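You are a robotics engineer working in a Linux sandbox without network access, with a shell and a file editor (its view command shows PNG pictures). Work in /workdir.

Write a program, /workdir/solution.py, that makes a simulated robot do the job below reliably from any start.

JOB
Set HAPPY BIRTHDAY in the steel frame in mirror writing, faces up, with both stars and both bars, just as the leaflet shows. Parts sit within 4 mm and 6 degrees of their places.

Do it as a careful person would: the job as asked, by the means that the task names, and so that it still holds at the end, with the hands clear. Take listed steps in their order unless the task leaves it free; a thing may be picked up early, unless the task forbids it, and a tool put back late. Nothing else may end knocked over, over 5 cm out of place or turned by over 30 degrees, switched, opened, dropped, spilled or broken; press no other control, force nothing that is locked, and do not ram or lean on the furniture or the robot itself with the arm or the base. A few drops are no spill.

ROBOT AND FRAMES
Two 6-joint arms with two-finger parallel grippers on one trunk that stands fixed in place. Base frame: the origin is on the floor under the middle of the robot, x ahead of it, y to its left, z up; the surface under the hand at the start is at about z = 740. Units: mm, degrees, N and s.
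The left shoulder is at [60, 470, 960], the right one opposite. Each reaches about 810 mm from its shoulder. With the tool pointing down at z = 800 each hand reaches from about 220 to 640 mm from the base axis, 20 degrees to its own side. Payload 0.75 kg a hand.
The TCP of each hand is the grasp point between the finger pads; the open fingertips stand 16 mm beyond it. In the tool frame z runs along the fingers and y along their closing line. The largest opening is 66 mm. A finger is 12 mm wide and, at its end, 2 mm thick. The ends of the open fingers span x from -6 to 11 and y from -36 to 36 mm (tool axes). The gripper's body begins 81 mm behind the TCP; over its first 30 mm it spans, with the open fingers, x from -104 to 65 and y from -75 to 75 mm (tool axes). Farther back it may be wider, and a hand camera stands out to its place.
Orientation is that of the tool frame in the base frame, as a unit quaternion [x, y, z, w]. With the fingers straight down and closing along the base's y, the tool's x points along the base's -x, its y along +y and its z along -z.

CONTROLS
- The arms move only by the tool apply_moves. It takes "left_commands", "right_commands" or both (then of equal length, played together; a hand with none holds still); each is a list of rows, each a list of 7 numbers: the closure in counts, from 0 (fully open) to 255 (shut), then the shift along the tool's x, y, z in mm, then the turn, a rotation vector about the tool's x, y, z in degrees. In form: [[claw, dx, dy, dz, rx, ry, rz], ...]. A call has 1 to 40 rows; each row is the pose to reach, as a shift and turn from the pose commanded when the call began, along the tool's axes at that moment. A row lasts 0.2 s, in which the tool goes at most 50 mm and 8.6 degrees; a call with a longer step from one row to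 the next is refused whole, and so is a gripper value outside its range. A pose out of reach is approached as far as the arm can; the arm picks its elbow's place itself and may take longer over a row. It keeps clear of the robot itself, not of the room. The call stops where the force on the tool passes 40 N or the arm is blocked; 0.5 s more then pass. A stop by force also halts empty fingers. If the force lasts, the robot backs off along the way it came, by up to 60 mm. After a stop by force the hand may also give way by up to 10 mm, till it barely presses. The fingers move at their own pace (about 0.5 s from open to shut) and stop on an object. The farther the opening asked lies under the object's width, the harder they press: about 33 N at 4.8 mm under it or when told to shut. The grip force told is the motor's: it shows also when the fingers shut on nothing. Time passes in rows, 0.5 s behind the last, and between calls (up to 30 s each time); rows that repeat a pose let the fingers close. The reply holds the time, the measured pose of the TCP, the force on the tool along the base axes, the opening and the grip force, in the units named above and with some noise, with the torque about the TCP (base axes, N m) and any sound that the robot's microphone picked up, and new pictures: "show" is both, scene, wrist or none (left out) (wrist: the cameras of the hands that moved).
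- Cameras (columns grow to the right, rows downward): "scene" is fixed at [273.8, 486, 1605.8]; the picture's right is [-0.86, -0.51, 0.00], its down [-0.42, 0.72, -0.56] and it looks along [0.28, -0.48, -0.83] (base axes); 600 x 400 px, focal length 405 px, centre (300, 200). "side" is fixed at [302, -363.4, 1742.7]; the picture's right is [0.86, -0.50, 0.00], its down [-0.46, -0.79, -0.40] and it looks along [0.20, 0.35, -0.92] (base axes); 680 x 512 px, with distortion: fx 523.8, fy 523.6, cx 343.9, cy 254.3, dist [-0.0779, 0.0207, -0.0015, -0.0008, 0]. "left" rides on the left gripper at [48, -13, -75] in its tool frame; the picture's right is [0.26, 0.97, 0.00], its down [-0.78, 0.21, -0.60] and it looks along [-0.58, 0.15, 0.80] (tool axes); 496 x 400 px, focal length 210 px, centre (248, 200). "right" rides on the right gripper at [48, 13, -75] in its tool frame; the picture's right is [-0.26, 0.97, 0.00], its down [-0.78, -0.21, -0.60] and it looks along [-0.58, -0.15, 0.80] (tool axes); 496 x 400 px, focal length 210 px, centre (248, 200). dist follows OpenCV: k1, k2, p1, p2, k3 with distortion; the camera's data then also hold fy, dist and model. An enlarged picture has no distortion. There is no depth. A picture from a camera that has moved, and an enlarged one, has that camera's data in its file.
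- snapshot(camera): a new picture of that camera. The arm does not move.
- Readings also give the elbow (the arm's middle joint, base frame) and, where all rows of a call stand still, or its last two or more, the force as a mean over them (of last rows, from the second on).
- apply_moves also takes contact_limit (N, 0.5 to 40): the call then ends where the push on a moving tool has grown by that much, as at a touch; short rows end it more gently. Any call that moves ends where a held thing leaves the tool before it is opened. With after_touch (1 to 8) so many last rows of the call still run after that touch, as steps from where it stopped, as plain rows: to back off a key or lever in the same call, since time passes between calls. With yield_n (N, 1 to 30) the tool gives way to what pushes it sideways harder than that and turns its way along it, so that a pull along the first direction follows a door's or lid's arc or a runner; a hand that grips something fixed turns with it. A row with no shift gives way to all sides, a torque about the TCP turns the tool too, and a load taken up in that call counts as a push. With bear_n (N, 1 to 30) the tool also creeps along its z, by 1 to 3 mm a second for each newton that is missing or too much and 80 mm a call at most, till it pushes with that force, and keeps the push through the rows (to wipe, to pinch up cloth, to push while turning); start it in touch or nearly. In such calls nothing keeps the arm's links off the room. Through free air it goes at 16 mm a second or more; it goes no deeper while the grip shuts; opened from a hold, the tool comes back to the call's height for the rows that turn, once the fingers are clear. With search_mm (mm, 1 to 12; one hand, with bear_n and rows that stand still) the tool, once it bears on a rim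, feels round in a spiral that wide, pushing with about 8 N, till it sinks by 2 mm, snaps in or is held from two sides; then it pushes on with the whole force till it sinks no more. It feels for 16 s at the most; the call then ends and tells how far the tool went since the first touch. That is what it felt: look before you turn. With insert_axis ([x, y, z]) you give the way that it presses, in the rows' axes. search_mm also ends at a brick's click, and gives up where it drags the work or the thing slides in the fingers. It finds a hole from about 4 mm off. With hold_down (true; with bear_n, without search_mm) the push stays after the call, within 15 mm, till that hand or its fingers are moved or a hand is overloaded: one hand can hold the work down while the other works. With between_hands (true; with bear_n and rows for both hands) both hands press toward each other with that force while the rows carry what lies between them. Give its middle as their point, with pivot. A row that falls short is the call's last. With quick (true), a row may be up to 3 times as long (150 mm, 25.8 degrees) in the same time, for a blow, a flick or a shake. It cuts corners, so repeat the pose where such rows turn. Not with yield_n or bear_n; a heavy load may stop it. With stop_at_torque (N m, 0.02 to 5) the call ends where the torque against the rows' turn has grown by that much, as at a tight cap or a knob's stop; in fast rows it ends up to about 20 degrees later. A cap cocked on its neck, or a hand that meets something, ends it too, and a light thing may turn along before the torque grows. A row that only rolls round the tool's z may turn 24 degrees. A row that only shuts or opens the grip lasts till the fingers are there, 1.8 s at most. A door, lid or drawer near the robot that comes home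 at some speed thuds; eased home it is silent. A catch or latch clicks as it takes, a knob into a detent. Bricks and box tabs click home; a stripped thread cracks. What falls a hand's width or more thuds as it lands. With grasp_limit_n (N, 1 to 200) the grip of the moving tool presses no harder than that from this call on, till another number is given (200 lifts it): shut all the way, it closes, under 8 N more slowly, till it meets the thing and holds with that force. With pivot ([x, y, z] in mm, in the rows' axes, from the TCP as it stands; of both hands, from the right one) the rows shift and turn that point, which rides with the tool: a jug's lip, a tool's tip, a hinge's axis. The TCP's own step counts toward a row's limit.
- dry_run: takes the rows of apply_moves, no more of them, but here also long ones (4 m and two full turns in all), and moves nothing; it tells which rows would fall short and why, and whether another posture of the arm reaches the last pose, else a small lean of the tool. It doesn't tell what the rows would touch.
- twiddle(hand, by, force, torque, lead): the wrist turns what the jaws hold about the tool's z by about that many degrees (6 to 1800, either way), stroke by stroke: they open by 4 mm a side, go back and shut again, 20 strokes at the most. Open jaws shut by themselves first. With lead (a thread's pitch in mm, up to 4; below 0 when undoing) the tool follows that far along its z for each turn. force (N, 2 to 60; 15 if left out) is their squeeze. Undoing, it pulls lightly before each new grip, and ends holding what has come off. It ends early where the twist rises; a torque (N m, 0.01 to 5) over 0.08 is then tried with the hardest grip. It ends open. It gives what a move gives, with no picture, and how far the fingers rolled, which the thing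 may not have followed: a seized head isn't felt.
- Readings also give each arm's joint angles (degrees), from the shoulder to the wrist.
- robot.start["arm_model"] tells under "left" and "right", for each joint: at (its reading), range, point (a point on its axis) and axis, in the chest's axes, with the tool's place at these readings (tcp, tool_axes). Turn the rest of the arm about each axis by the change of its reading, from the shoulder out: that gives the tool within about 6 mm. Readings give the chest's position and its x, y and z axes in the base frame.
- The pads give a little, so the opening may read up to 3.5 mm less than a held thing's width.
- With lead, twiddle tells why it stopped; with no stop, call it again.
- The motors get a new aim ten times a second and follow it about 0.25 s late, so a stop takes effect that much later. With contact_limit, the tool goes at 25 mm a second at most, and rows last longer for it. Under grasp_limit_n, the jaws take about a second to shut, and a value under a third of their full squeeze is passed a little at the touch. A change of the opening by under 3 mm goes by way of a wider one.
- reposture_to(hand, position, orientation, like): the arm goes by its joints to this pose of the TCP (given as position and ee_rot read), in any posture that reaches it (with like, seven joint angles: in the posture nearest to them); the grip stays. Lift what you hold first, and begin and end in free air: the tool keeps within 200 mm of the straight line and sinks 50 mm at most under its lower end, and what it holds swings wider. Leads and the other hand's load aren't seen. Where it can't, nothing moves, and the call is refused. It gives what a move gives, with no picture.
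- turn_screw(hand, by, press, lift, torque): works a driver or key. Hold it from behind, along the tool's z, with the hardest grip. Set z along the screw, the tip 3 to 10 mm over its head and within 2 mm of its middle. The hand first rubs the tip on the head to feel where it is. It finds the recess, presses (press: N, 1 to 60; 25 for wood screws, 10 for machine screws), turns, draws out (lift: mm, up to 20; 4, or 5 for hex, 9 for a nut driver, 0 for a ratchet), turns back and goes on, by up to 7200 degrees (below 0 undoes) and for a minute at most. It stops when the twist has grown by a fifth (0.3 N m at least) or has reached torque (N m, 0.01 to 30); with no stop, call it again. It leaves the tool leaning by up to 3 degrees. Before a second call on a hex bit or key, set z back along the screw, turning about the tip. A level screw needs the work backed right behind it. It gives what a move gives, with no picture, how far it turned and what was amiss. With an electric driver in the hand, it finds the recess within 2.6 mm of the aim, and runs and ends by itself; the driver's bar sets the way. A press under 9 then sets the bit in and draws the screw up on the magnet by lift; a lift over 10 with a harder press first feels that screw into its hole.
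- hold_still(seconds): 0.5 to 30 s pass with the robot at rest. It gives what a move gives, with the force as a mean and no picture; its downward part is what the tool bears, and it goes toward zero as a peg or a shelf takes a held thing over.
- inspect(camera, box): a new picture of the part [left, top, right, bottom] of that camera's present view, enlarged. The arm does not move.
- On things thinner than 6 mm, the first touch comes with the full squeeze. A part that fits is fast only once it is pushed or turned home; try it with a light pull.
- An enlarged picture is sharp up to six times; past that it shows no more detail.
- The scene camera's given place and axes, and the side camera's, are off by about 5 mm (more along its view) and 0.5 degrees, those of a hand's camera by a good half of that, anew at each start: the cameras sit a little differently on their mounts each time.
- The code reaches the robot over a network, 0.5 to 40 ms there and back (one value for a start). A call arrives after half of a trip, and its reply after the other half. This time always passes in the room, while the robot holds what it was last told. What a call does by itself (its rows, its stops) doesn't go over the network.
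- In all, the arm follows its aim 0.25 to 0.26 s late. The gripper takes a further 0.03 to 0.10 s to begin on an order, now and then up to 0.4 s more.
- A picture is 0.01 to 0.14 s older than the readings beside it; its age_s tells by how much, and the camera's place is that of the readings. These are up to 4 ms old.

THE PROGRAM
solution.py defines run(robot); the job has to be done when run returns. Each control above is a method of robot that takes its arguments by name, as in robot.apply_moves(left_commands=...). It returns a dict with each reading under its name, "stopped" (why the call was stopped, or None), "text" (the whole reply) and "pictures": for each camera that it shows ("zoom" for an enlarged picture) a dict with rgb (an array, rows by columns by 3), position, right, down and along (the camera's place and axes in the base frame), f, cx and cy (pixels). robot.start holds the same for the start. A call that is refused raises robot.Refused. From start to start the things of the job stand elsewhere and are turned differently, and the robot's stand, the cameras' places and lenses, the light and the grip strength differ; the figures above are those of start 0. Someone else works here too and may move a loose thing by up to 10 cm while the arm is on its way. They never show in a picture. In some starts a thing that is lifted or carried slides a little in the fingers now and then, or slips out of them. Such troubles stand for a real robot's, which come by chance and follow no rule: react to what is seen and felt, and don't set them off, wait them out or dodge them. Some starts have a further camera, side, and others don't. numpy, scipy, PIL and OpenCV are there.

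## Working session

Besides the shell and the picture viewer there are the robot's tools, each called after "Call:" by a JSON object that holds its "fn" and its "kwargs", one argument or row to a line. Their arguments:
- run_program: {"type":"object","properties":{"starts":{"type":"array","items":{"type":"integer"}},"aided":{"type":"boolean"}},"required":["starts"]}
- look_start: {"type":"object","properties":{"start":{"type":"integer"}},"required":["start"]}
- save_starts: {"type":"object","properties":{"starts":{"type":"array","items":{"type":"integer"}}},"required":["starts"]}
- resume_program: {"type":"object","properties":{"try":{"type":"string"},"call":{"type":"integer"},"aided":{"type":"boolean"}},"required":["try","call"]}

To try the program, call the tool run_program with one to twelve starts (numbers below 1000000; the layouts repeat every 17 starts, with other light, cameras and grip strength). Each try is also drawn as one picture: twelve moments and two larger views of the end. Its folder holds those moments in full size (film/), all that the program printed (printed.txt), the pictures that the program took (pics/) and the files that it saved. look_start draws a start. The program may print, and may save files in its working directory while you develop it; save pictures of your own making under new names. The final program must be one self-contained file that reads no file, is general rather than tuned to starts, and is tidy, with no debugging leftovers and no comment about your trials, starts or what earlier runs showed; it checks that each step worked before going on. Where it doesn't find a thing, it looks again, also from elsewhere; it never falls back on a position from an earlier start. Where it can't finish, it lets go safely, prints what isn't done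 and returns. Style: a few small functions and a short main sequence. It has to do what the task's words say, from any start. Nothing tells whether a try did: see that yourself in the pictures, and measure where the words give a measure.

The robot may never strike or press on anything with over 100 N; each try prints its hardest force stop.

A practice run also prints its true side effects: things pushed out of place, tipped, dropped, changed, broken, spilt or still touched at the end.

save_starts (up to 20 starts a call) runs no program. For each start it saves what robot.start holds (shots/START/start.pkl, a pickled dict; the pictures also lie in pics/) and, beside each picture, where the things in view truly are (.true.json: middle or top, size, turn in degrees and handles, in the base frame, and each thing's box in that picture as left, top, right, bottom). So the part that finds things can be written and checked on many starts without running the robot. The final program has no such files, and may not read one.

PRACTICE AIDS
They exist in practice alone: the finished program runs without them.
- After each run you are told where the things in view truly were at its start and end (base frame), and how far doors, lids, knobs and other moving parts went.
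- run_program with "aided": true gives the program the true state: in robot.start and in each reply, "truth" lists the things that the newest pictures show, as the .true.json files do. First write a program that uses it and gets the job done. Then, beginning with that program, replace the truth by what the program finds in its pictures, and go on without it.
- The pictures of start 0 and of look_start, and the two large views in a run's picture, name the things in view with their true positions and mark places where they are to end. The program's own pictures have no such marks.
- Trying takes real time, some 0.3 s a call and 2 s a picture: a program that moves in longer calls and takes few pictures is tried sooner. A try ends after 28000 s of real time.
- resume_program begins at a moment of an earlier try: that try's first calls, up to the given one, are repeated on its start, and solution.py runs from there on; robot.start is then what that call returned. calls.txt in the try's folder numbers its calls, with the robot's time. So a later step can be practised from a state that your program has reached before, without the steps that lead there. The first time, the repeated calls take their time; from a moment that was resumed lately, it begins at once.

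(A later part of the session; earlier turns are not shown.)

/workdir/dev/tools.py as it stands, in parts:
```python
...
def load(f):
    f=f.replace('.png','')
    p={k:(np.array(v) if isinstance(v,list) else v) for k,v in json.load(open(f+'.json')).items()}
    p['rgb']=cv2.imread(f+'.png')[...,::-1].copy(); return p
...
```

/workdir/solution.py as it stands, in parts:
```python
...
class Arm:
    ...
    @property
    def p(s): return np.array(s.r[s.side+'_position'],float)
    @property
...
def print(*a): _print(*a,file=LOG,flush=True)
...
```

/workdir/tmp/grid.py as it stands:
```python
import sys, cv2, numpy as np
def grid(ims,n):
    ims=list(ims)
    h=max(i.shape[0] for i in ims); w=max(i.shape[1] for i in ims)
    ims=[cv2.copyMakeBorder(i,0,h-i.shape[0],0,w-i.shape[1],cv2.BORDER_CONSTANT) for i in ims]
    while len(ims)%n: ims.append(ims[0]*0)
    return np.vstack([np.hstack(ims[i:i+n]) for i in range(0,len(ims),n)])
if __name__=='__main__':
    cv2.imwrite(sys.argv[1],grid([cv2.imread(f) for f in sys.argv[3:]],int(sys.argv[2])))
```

View /workdir/tmp/g2.png

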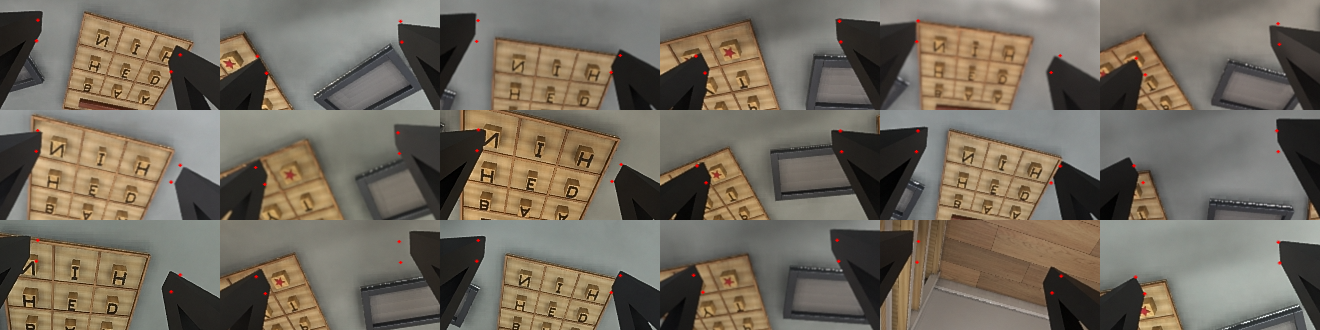

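```bash
cd /workdir
cat > dev/p1.py <<'E'
"""Set HAPPY BIRTHDAY in the steel frame, in the order of the leaflet.

The frame is drawn to where both arms reach it. Each part is then found with a hand camera,
carried over, brought up against its neighbour and lowered along it. The arms' readings are
only good to some millimetres and degrees, so every look also corrects the hand's pose
against the type case or the frame. Units: mm and degrees. A thing's own axes: x to the right,
y away from the reader, z up from the middle of its underside.
"""
import itertools
from functools import lru_cache

import cv2
import numpy as np
from scipy.ndimage import maximum_filter1d
from scipy.spatial.transform import Rotation

TABLE = 740.0
CASE_FLOOR, FRAME_FLOOR = TABLE + 8, TABLE + 10
INNER_X, INNER_Y, WALL, WALL_HEIGHT = 78.65, 45.1, 15.0, 13.0
DEPTH, BODY, RELIEF = 25.2, 20.0, 3.0
WIDTHS = {"A": 20.5, "B": 18.4, "D": 19.6, "E": 15.5, "H": 21.5, "I": 12.1, "N": 23.3, "P": 17.6,
          "R": 22.4, "T": 16.4, "Y": 24.3, "*": 26.9}
SIZES = {kind: (width, DEPTH, BODY) for kind, width in WIDTHS.items()}
SIZES.update(brown=(155.3, 17.5, 15.0), blue=(155.3, 19.5, 15.0))
KNOB_RADIUS, KNOB_TOP = 7.0, 39.0

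# Weights on log red, green and blue in which a thing stands out from what lies round it.
INK = (-2.0, 0.0, 1.2)
RED = (3.0, -3.0, 0.0)
BLUE = (-1.0, 0.0, 1.0)
WOOD = (1.5, 0.0, -1.5)
STEEL = (-1.5, -2.5, 3.0)
DARK = (-0.3, -0.4, -0.3)


class Trouble(Exception):
    """A step that could not be done."""


# ---------------------------------------------------------------- poses

def pose(position=(0, 0, 0), rotation=np.eye(3)):
    result = np.eye(4)
    result[:3, :3], result[:3, 3] = rotation, position
    return result


def shift(x=0.0, y=0.0, z=0.0):
    return pose((x, y, z))


def turn(axes, *angles):
    return pose(rotation=Rotation.from_euler(axes, angles if len(angles) > 1 else angles[0], degrees=True).as_matrix())


def twist(vector):
    """The pose for a shift and a rotation vector."""
    return pose(vector[:3], Rotation.from_rotvec(vector[3:], degrees=True).as_matrix())


def untwist(motion):
    return np.r_[motion[:3, 3], Rotation.from_matrix(motion[:3, :3]).as_rotvec(degrees=True)]


def inverse(place):
    return pose(-place[:3, :3].T @ place[:3, 3], place[:3, :3].T)


def carry(place, points):
    return np.asarray(points, float) @ place[:3, :3].T + place[:3, 3]


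def upright(x, y, z, yaw):
    return shift(x, y, z) @ turn("z", yaw)


def yaw_of(place):
    return np.degrees(np.arctan2(place[1, 0], place[0, 0]))


def lean_of(place):
    return np.degrees(np.arccos(np.clip(place[2, 2], -1, 1)))


def wrap(angle, period=360):
    return (angle + period / 2) % period - period / 2


def difference(goal, place):
    """The shift and the turn, along the base axes, that take place to goal."""
    return untwist(pose(goal[:3, 3] - place[:3, 3], goal[:3, :3] @ place[:3, :3].T))


def moved(place, step):
    """The pose after a shift and a turn about its own origin, along the base axes."""
    return pose(place[:3, 3] + step[:3], twist(step)[:3, :3] @ place[:3, :3])


# ---------------------------------------------------------------- shapes
# An outline has a row for each point on an edge: place (3), outward normal (3), direction of
# the edge (3), height of the side wall under it (1) and the colour weights of the thing (3).

def edge(start, end, outward, drop, colour, spacing=2.5):
    start, end = np.asarray(start, float), np.asarray(end, float)
    length = np.linalg.norm(end - start)
    count = max(2, int(length / spacing))
    points = start + np.outer((np.arange(count) + 0.5) / count, end - start)
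    return np.c_[points, np.tile(np.r_[outward, (end - start) / length, drop, colour], (count, 1))]


def rectangle(left, right, near, far, top, drop, colour, hollow=False, spacing=2.5):
    corners = [(left, near, top), (right, near, top), (right, far, top), (left, far, top)]
    normals = np.array([(0, -1, 0), (1, 0, 0), (0, 1, 0), (-1, 0, 0)]) * (-1 if hollow else 1)
    return np.vstack([edge(corners[i], corners[(i + 1) % 4], normals[i], drop, colour, spacing) for i in range(4)])


def placed(outline, place):
    rotation = place[:3, :3].T
    return np.c_[carry(place, outline[:, :3]), outline[:, 3:6] @ rotation, outline[:, 6:9] @ rotation, outline[:, 9:]]


def bowl(stem, left, top, bottom, radius):
    """The middle line of a stroke that runs from a stem round to the left and back."""
    quarter = np.radians(np.arange(90, 181, 10))
    arc = radius * np.c_[1 + np.cos(quarter), np.sin(quarter) - 1]
    return [(stem, top), *(arc + (left, top)), *(arc[::-1] * (1, -1) + (left, bottom)), (stem, bottom)]


def stem(x):
    return [(x, -13), (x, 13)]


def beam(y, left=-13, right=13):
    return [(left, y), (right, y)]


STROKES = {
    "A": [[(-8.3, -13), (0, 11), (8.3, -13)], beam(-4, -5, 5)],
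    "B": [stem(6), bowl(6, -5.15, 9.25, 0.5, 4.37), bowl(6, -6, 0.5, -9.25, 4.87)],
    "D": [stem(6.6), bowl(6.6, -6.6, 9.25, -9.25, 6.1)],
    "E": [stem(4.55), beam(9.25), beam(-9.25), beam(0, -2.2)],
    "H": [stem(-7.55), stem(7.55), beam(0.2)],
    "I": [stem(0), beam(9.25), beam(-9.25)],
    "N": [stem(-8.5), stem(8.5), [(-8, -11), (8, 11)]],
    "P": [stem(5.55), bowl(5.55, -5.6, 9.25, -1.05, 5.15)],
    "R": [stem(8), bowl(8, -6.95, 9.25, -0.5, 4.87), [(0, -0.5), (-8.8, -13)]],
    "T": [stem(0), beam(9.25)],
    "Y": [[(-10, 13), (0, -0.6), (10, 13)], [(0, -0.6), (0, -13)]],
}


@lru_cache(None)
def glyph(kind):
    """The raised face of a block as a mask of 32 by 32 mm, at 10 px a mm."""
    def pixels(points):
        return np.int32(np.round((np.array(points) * (10, -10) + 159.5) * 16))

    mask = np.zeros((320, 320), np.uint8)
    if kind == "*":
        angles, radii = np.radians(90 + 36 * np.arange(10)), np.tile([11.0, 5.0], 5)
        return cv2.fillPoly(mask, [pixels(np.c_[radii * np.cos(angles), radii * np.sin(angles) - 0.7])], 1, shift=4)
    cv2.polylines(mask, [pixels(stroke) for stroke in STROKES[kind]], False, 1, 34, shift=4)
    along = abs(np.arange(320) - 159.5) / 10
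    return mask * np.uint8(np.outer(along < 11, along < WIDTHS[kind] / 2 - 1.45))


@lru_cache(None)
def glyph_outline(kind):
    rows = []
    for contour in cv2.findContours(glyph(kind), cv2.RETR_LIST, cv2.CHAIN_APPROX_NONE)[0]:
        corners = (cv2.approxPolyDP(contour, 1.5, True)[:, 0] - 159.5) / (10, -10)
        for start, end in zip(corners, np.roll(corners, -1, axis=0)):
            length = np.linalg.norm(end - start)
            if length > 1.5:
                outward = (end[1] - start[1]) / length, (start[0] - end[0]) / length, 0
                rows.append(edge((*start, BODY + RELIEF), (*end, BODY + RELIEF), outward, RELIEF,
                                 RED if kind == "*" else INK, spacing=1.2))
    return np.vstack(rows)


def body_outline(kind):
    width, depth, height = SIZES[kind]
    colour = {"brown": RED, "blue": BLUE}.get(kind, WOOD)
    sides = rectangle(-width / 2, width / 2, -depth / 2, depth / 2, height, height, colour)
    if kind in WIDTHS:
        return sides
    ends = rectangle(-width / 2, width / 2, -depth / 2, depth / 2, height, height, colour, spacing=0.8)
    return np.vstack([sides, ends[ends[:, 3] != 0]])


def part_outline(kind):
    return glyph_outline(kind) if kind in WIDTHS else body_outline(kind)


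def case_outline():
    """The compartments of a type case: their floors are lighter than the dividers round them."""
    columns, rows = [(-111.3, -37), (-33, 33), (37, 111.3)], [(2, 60), (-60, -2), (-127.2, -64)]
    cells = [(*column, *row) for column in columns for row in rows] + [(-111.3, 111.3, 64, 125.6)]
    outline = np.vstack([rectangle(*cell, 3.0, 3.0, RED, hollow=True, spacing=6) for cell in cells])
    rim = (abs(outline[:, 0]) > 111) | (abs(outline[:, 1]) > 125.5)
    outline[rim, 2] = outline[rim, 9] = 7.2
    return outline


def frame_outline():
    x, y = INNER_X, INNER_Y
    return np.vstack([rectangle(-x, x, -y, y, WALL_HEIGHT, WALL_HEIGHT, STEEL, hollow=True),
                      rectangle(-x - WALL, x + WALL, -y - WALL, y + WALL, WALL_HEIGHT, WALL_HEIGHT, STEEL)])


def solid(kind, place):
    """A part as a box that hides what lies behind it: its pose and two opposite corners."""
    width, depth, height = SIZES[kind]
    return place, np.array([-width / 2, -depth / 2, 0]), np.array([width / 2, depth / 2, height])


def walls(frame):
    x, y, top = INNER_X, INNER_Y, WALL_HEIGHT
    spans = [(-x - WALL, -y, -x, y), (x, -y, x + WALL, y), (-x, -y - WALL, x, -y), (-x, y, x, y + WALL)]
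    return [(frame, np.array([a, b, 0]), np.array([c, d, top])) for a, b, c, d in spans]


def fingertip_outline(opening):
    """The edges of both fingers near their ends, from the point midway between the tips."""
    rows = []
    for side in (-1, 1):
        y = side * opening / 2
        rows += [edge((5, y, 0), (-5, y, 0), (0, -side * 0.5, 1), 0, DARK, 0.7),
                 edge((-5, y, 0), (-9.6, y, -22), (-1, -side * 0.5, 0), 0, DARK, 1.5),
                 edge((5, y + side * 1.4, 0), (8.4, y + side * 10.6, -22), (0.5, side * 0.2, 0.5), 0, DARK, 1.5)]
    return np.vstack(rows)


FINGER = np.array([(x, y, z) for z, xs, ys in [(0, (-5, 5), (0, 1.5)), (-45, (-15, 12), (0, 21)), (-66, (-42, 22), (0, 32))]
                   for x in xs for y in ys], float)


E
cat > dev/p2.py <<'E'
# ---------------------------------------------------------------- seeing

class View:
    """A picture with the pose of its camera and a mask of the pixels that the fingers cover."""

    def __init__(self, picture, correction=np.eye(4)):
        axes = np.stack([picture["right"], picture["down"], picture["along"]], axis=1)
        self.eye = correction @ pose(picture["position"], Rotation.from_matrix(axes).as_matrix())
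        self.focal, self.centre = picture["f"], np.array([picture["cx"], picture["cy"]]) - 0.5
        rgb = np.float32(picture["rgb"])
        if picture.get("dist") is not None:
            lens = np.array([[self.focal, 0, self.centre[0]], [0, self.focal, self.centre[1]], [0, 0, 1]])
            rgb = cv2.undistort(rgb, lens, np.asarray(picture["dist"], float))
        self.log = np.log(cv2.GaussianBlur(rgb, (0, 0), 0.8) + 25)
        self.covered = np.zeros(rgb.shape[:2], np.uint8)

    def pixels(self, points):
        local = carry(inverse(self.eye), points)
        return local[..., :2] / np.maximum(local[..., 2:], 1.0) * self.focal + self.centre

    def cover(self, points):
        hull = cv2.convexHull(np.int32(self.pixels(points)))
        cv2.fillConvexPoly(self.covered, hull, 1)
        cv2.polylines(self.covered, [hull], True, 1, 7)

    def shows(self, pixels):
        covered = cv2.remap(self.covered, np.float32(pixels), None, cv2.INTER_NEAREST, borderValue=1)
        return covered == 0

    def sample(self, pixels):
        return cv2.remap(self.log, np.float32(pixels), None, cv2.INTER_LINEAR, borderMode=cv2.BORDER_REPLICATE)

    def plan(self, place, half, scale):
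        """The xy plane of a pose as seen from straight above, and where the picture shows it."""
        steps = (np.arange(2 * int(half * scale)) + 0.5) / scale - int(half * scale) / scale
        x, y = np.meshgrid(steps, -steps)
        pixels = self.pixels(carry(place, np.stack([x, y, 0 * x], axis=-1)))
        return self.sample(pixels), self.shows(pixels)


def hidden(points, eye, solids):
    """Which points have a box between them and the camera."""
    result = np.zeros(len(points), bool)
    for place, low, high in solids:
        local = carry(inverse(place), points)
        rays = carry(inverse(place), eye) - local + 1e-9
        first, second = (low + 0.2 - local) / rays, (high - 0.2 - local) / rays
        enter, leave = np.minimum(first, second).max(axis=1), np.maximum(first, second).min(axis=1)
        result |= (enter < leave) & (leave > 0)
    return result


def silhouette(view, outline, solids):
    """The visible points of an outline: places, pixels, outward normals in the picture, colours."""
    eye = view.eye[:3, 3]
    facing = np.sum(outline[:, 3:6] * (eye - outline[:, :3]), axis=1) > 0
    points = outline[:, :3] + np.cross(outline[:, 6:9], outline[:, 3:6]) * (facing * outline[:, 9])[:, None]
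    pixels = view.pixels(points)
    along = view.pixels(points + outline[:, 6:9]) - pixels
    normals = along[:, ::-1] * (1, -1) / np.maximum(np.linalg.norm(along, axis=1, keepdims=True), 1e-6)
    normals *= np.sign(np.sum(normals * (view.pixels(points + outline[:, 3:6]) - pixels), axis=1, keepdims=True))
    seen = view.shows(pixels[None])[0] & ~hidden(points + 0.5 * outline[:, 3:6], eye, solids)
    return points[seen], pixels[seen], normals[seen], outline[seen, 10:]


def edges_near(view, pixels, normals, colours, reach):
    """Across each point: how clear an edge of its colour lies at each pixel, and exactly where."""
    steps = np.arange(-reach - 2, reach + 3)
    across = pixels[:, None] + normals[:, None] * steps[:, None]
    along = (normals[:, ::-1] * (1, -1))[:, None]
    level = np.einsum("ijk,ik->ij", sum(view.sample(across + along * k) for k in (-1.5, 0, 1.5)) / 3, colours)
    fall = level[:, :-2] - level[:, 2:]
    before, middle, after = fall[:, :-2], fall[:, 1:-1], fall[:, 2:]
    peak = (middle > before) & (middle >= after) & (middle > 0.03) & view.shows(across[:, 2:-2])
    offsets = steps[2:-2] + peak * 0.5 * (before - after) / np.minimum(before - 2 * middle + after, -1e-6)
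    return peak * middle ** 2 / (middle ** 2 + 0.15 ** 2), offsets


def best_guess(clearness, slopes, free):
    """The motion, in units of its spread, that lays most points on edges, by a narrowing random search."""
    random, reach = np.random.default_rng(0), clearness.shape[1] // 2
    mean, cover, rows = np.zeros(6), np.diag(free * 1.3 ** 2), np.arange(len(slopes))
    for count in (3000, 800, 600, 400, 400):
        guesses = random.multivariate_normal(mean, cover, count)
        tolerance = np.sqrt(np.mean(np.sum(slopes @ cover * slopes, axis=1))) / 4
        blunt = maximum_filter1d(clearness, 2 * int(tolerance + 1) + 1, axis=1)
        scores = blunt[rows, np.clip(np.rint(guesses @ slopes.T).astype(int) + reach, 0, 2 * reach)].mean(axis=1)
        best = guesses[np.argsort(0.004 * np.sum(guesses ** 2, axis=1) - scores)[:20]]
        mean, cover = best[:8].mean(axis=0), 1.2 * np.cov(best.T) + 0.03 * cover
    return mean


def fit(view, outline, pivot, spread, solids=()):
    """Lay an outline on its edges in a picture.

    spread tells how far off it may be, as a shift and a turn in the axes of pivot. Returns the
    motion that brings it there and the share of its visible points that then lie on an edge.
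    """
    spread, state, share = np.asarray(spread, float), np.zeros(6), 0.0
    for stage in range(4):
        motion = pivot @ twist(state * spread) @ inverse(pivot)
        points, pixels, normals, colours = silhouette(view, placed(outline, motion), solids)
        if len(points) < 20:
            return np.eye(4), 0.0
        nudges = [pivot @ twist((state + step) * spread) @ inverse(motion @ pivot) for step in 0.01 * np.eye(6)]
        slopes = np.stack([np.sum((view.pixels(carry(m, points)) - pixels) * normals, axis=1) for m in nudges], 1) * 100
        doubt = np.sqrt(np.mean(np.sum(slopes ** 2, axis=1)))
        reach = int(np.clip(3.5 * doubt, 6, 120)) if stage == 0 else 8
        clearness, offsets = edges_near(view, pixels, normals, colours, reach)
        some = slice(None, None, 1 + len(points) // 400)
        step = best_guess(clearness[some], slopes[some], spread > 0) if stage == 0 else np.zeros(6)
        for blur in [(3, 2), (3, 2.2, 1.6), (1.6, 1.2), (1.1, 1.0, 0.9)][stage]:
            weights = clearness * np.exp(-0.5 * ((offsets - (slopes @ step)[:, None]) / blur) ** 2)
            total = weights.sum(axis=1)
            trust = slopes.T * total / (total + 0.15) / 2.0 ** 2
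            targets = np.sum(weights * offsets, axis=1) / np.maximum(total, 1e-9)
            step = np.linalg.solve(trust @ slopes + np.eye(6), trust @ targets - state)
        state += step
        share = np.mean(np.any((clearness > 0.15) & (abs(offsets - (slopes @ step)[:, None]) < 1.6), axis=1))
    return pivot @ twist(state * spread) @ inverse(pivot), share


E
cat > dev/vt.py <<'E'
import sys, pickle, time; sys.path.insert(0,'/workdir/dev'); sys.path.insert(0,'/workdir/tmp')
from grid import grid
import numpy as np, cv2
np.set_printoptions(precision=2,suppress=True,linewidth=200)
for f in ('p1','p2'): exec(open(f'/workdir/dev/{f}.py').read())
def overlay(view,outline,solids=(),im=None,col=(0,255,0)):
    if im is None:
        im=np.clip(np.exp(view.log)-25,0,255).astype(np.uint8)
        cv2.drawContours(im,cv2.findContours(view.covered,cv2.RETR_LIST,cv2.CHAIN_APPROX_NONE)[0],-1,(255,0,255),1)
    _,px,n,_=silhouette(view,outline,solids)
    for u in px: cv2.circle(im,(int(u[0]*16),int(u[1]*16)),11,col,-1,cv2.LINE_AA,4)
    return im
def save(f,im): cv2.imwrite(f,np.ascontiguousarray(im[...,::-1]))
E
cat > tmp/t1.py <<'E'
exec(open('/workdir/dev/vt.py').read())
out=pickle.load(open('/workdir/runs/007_start16/out.pkl','rb'))
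TR={'left':upright(539.8+31,222.1,748,-90.2),'right':upright(527.1+31,-299.1-1.2,748,-92.3)}
CASE={'left':'AABDEHHIN','right':'PPRTYY**'}
ims=[];tips={}
for i,(side,p,q,J,pic,zs,P) in enumerate(out):
    T=pose(p,Rotation.from_quat(q).as_matrix())
    if side not in tips:
        v=View(pic); tip=T@shift(3,0,14); o=placed(fingertip_outline(66),tip)
        m,s=fit(v,o,tip,[3,3,3,.3,.3,.3]); tips[side]=inverse(T)@m@tip; print('tip',untwist(tips[side]),s); ims.append(overlay(v,placed(o,m)))
    def mk(pic,corr=np.eye(4)):
        v=View(pic,corr)
        for sg in(-1,1): v.cover(carry(corr@T@tips[side],FINGER*(1,sg,1)+(0,sg*33,0)))
        return v
    v=mk(pic); t=time.time()
    if 16<=i<19:
        C=upright(603,-57,750,-80.3); o=placed(frame_outline(),C); sol=walls(C)
    else:
        C=TR[side]; parts=[(k,C@shift((j%3-1)*70,31-62*(j//3))) for j,k in enumerate(CASE[side])]+[('brown' if side=='left' else 'blue',C@shift(0,93.3))]
        o=placed(case_outline(),C); sol=[solid(*x) for x in parts]
    m,s=fit(v,o,pose(p),[6,6,4,3,3,2.5],sol); corr=inverse(m)
    v=mk(pic,corr); m,s=fit(v,o,pose(p),[2,2,2,1,1,1],sol); corr=inverse(m)@corr; v=mk(pic,corr)
    msg=f'{i} {side} {p} {difference(corr@T,T)} {s:.2f} {time.time()-t:.2f}s'
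    if i in(2,9,18,28,33): ims.append(overlay(v,o,sol))
    if len(zs)==1:
        k,pl=min(parts,key=lambda x:np.linalg.norm(x[1][:2,3]-P[0][:2])); z=mk(zs[0],corr)
        o=placed(glyph_outline(k),pl); pv=pl@shift(0,0,22)
        m,s=fit(z,o,pv,[3,3,3,3,3,4]); msg+=f' {k} {untwist(inverse(pv)@m@pv)} {s:.2f}'
        if i in(2,6,19,20,21,25): ims.append(overlay(z,placed(o,m)))
    print(msg)
save('/workdir/tmp/g1.png',grid(ims,4))
E
python3 tmp/t1.py
```

```text
tip [ 4.1  -0.5  10.7   0.1  -0.12 -0.06] 0.9431818181818182
0 right [ 589.3 -230.1  814.3] [ 3.85 -0.17  5.83  3.65  1.31  0.27] 0.66 0.25s P [-1.24 -0.2   5.82  1.35 -0.89  0.26] 1.00
1 right [ 586.6 -300.   798.6] [ 2.97 -0.82  4.86  4.25  0.23  0.03] 0.72 0.20s P [ 0.33 -0.67  5.21  1.6  -0.78  0.31] 0.97
2 right [ 584.2 -367.5  798.7] [ 3.54 -0.23  4.97  4.18  0.15 -0.35] 0.77 0.18s R [ 0.28 -0.48  6.    0.64 -1.49 -0.02] 1.00
3 right [ 529.1 -224.9  802.1] [ 4.05  0.65  5.79  2.97  1.23 -0.48] 0.74 0.18s T [-1.3  -0.31  5.75  0.26 -0.33 -0.09] 1.00
4 right [ 524.2 -297.1  804.9] [ 2.61 -0.32  2.85  3.48 -0.75 -0.59] 0.77 0.24s Y [-0.03 -0.96  4.7   2.37 -2.41 -0.08] 0.98
5 right [ 523.8 -367.9  802.9] [ 5.94  1.26  8.39  2.2   1.56 -0.6 ] 0.83 0.16s Y [ 0.39 -0.02  8.28  1.11 -2.63  0.23] 0.91
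6 right [ 466.6 -226.2  806.9] [ 7.77  2.48  7.03  1.16  5.1  -0.77] 0.73 0.15s * [-1.69 -0.25  5.67 -0.16 -0.38  0.34] 1.00
7 right [ 464.7 -291.8  807.1] [ 5.97  0.78 10.    2.03  2.58 -0.98] 0.85 0.16s * [ 0.81 -0.97  8.06  1.12 -0.7   0.31] 0.98
8 right [ 458.8 -362.7  807.3] [ 5.84  2.51  9.76  1.58  1.66 -1.  ] 0.93 0.13s Y [0. 0. 0. 0. 0. 0.] 0.00
9 right [ 648.1 -351.2  821.8] [ 3.76 -1.91 10.41  2.6  -1.49 -0.08] 0.95 0.16s
10 right [ 645.7 -250.   825.3] [ 3.99  0.01  9.03  1.34 -0.57 -0.03] 0.89 0.15s
11 right [ 520.7 -302.   876.9] [-0.45  6.47  1.47 -0.72  1.91 -0.48] 0.69 0.26s
12 right [ 518.5 -299.7  914.1] [-4.86 -2.25 10.49  4.15  0.97  1.01] 0.80 0.24s
13 right [ 521.  -303.7  906.3] [10.11 -0.7   2.88  2.9   5.95  0.03] 0.76 0.19s
14 right [ 459.7 -204.3  909.1] [ 0.69  8.13  4.46  0.4   1.27 -0.21] 0.92 0.19s
15 right [ 462.9 -399.4  865.2] [ 1.8   0.54  5.91  3.59  1.85 -0.58] 0.89 0.15s
16 right [ 542.9 -120.7  850.9] [  1.21 -10.78  -3.08   3.69   3.07   2.39] 0.74 0.16s
17 right [ 540.5 -118.7  848. ] [  1.01 -14.34  -4.14   4.89   2.6    3.13] 0.72 0.18s
18 right [528.8 -92.9 821.8] [ -5.9  -10.44   3.05   3.64  -2.41   1.61] 0.84 0.16s
tip [ 5.75 -3.98 17.49 -0.09 -0.08  0.11] 0.8181818181818182
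19 left [603.2 161.3 801.1] [-2.04  0.44 11.08 -1.23  1.38  1.12] 0.72 0.24s B [ 2.82 -0.06  6.51  1.01 -1.98  0.16] 1.00
20 left [602.9 233.2 788.6] [-2.07  3.88 11.3  -2.3   0.34  1.57] 0.78 0.20s A [-0.09 -0.47  7.16  0.4  -1.3   0.09] 0.96
21 left [602.9 298.4 796. ] [-2.25  6.13 10.15 -3.88 -0.19  2.36] 0.73 0.17s A [-1.71 -0.68  6.83  0.45 -1.63  0.66] 0.99
22 left [535.2 160.3 794.6] [-0.74  2.69 12.32 -3.16  1.82  1.95] 0.79 0.22s H [ 1.25 -0.37  7.38  1.2   1.31 -0.16] 1.00
23 left [540.2 230.1 794.5] [ 2.46  3.11 10.45 -1.77  4.06  2.12] 0.78 0.11s E [-0.03  1.29  6.32 -2.83 -1.11 -0.12] 1.00
24 left [538.8 298.1 798.1] [ 3.11  3.   10.67 -1.29  3.75  2.03] 0.88 0.10s D [-0.19  1.55  6.91 -2.75 -0.94 -0.35] 0.99
25 left [472.3 159.5 793.5] [-1.76  1.37 12.13 -1.99  1.15  2.56] 0.77 0.15s N [ 1.8  -1.16  8.48  1.4   2.92 -0.51] 0.94
26 left [477.5 229.4 793.6] [ 0.54  3.38 14.87 -1.26  2.38  2.61] 0.79 0.14s I [-0.67 -0.22 10.49 -1.83 -0.15 -0.07] 1.00
27 left [475.6 298.9 799.1] [ 0.84  3.62 14.24 -1.75  2.02  2.76] 0.91 0.15s H [-0.81 -0.33 10.48  0.32  1.34 -0.21] 1.00
28 left [648.6 179.9 813.1] [-2.66  1.99 13.33 -1.02 -0.27  1.82] 0.78 0.20s
29 left [648.5 278.1 804.8] [-3.39  5.89 14.29 -2.02 -1.95  2.01] 0.89 0.16s
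30 left [521.1 227.3 865.4] [ 1.18 -3.55  7.73  0.81  1.83  2.02] 0.66 0.20s
31 left [519.6 224.6 902. ] [-6.56  5.64  9.92 -3.2  -1.64  0.21] 0.78 0.21s
32 left [520.5 227.  894.5] [ 4.9   0.12 10.59 -1.84  5.25  1.64] 0.77 0.19s
33 left [456.9 126.5 888.1] [-5.01 -4.4   7.72  0.17  0.78  2.18] 0.90 0.16s
34 left [462.5 324.4 846.8] [-1.37  5.28 10.44 -2.95  1.09  2.4 ] 0.85 0.12s
```

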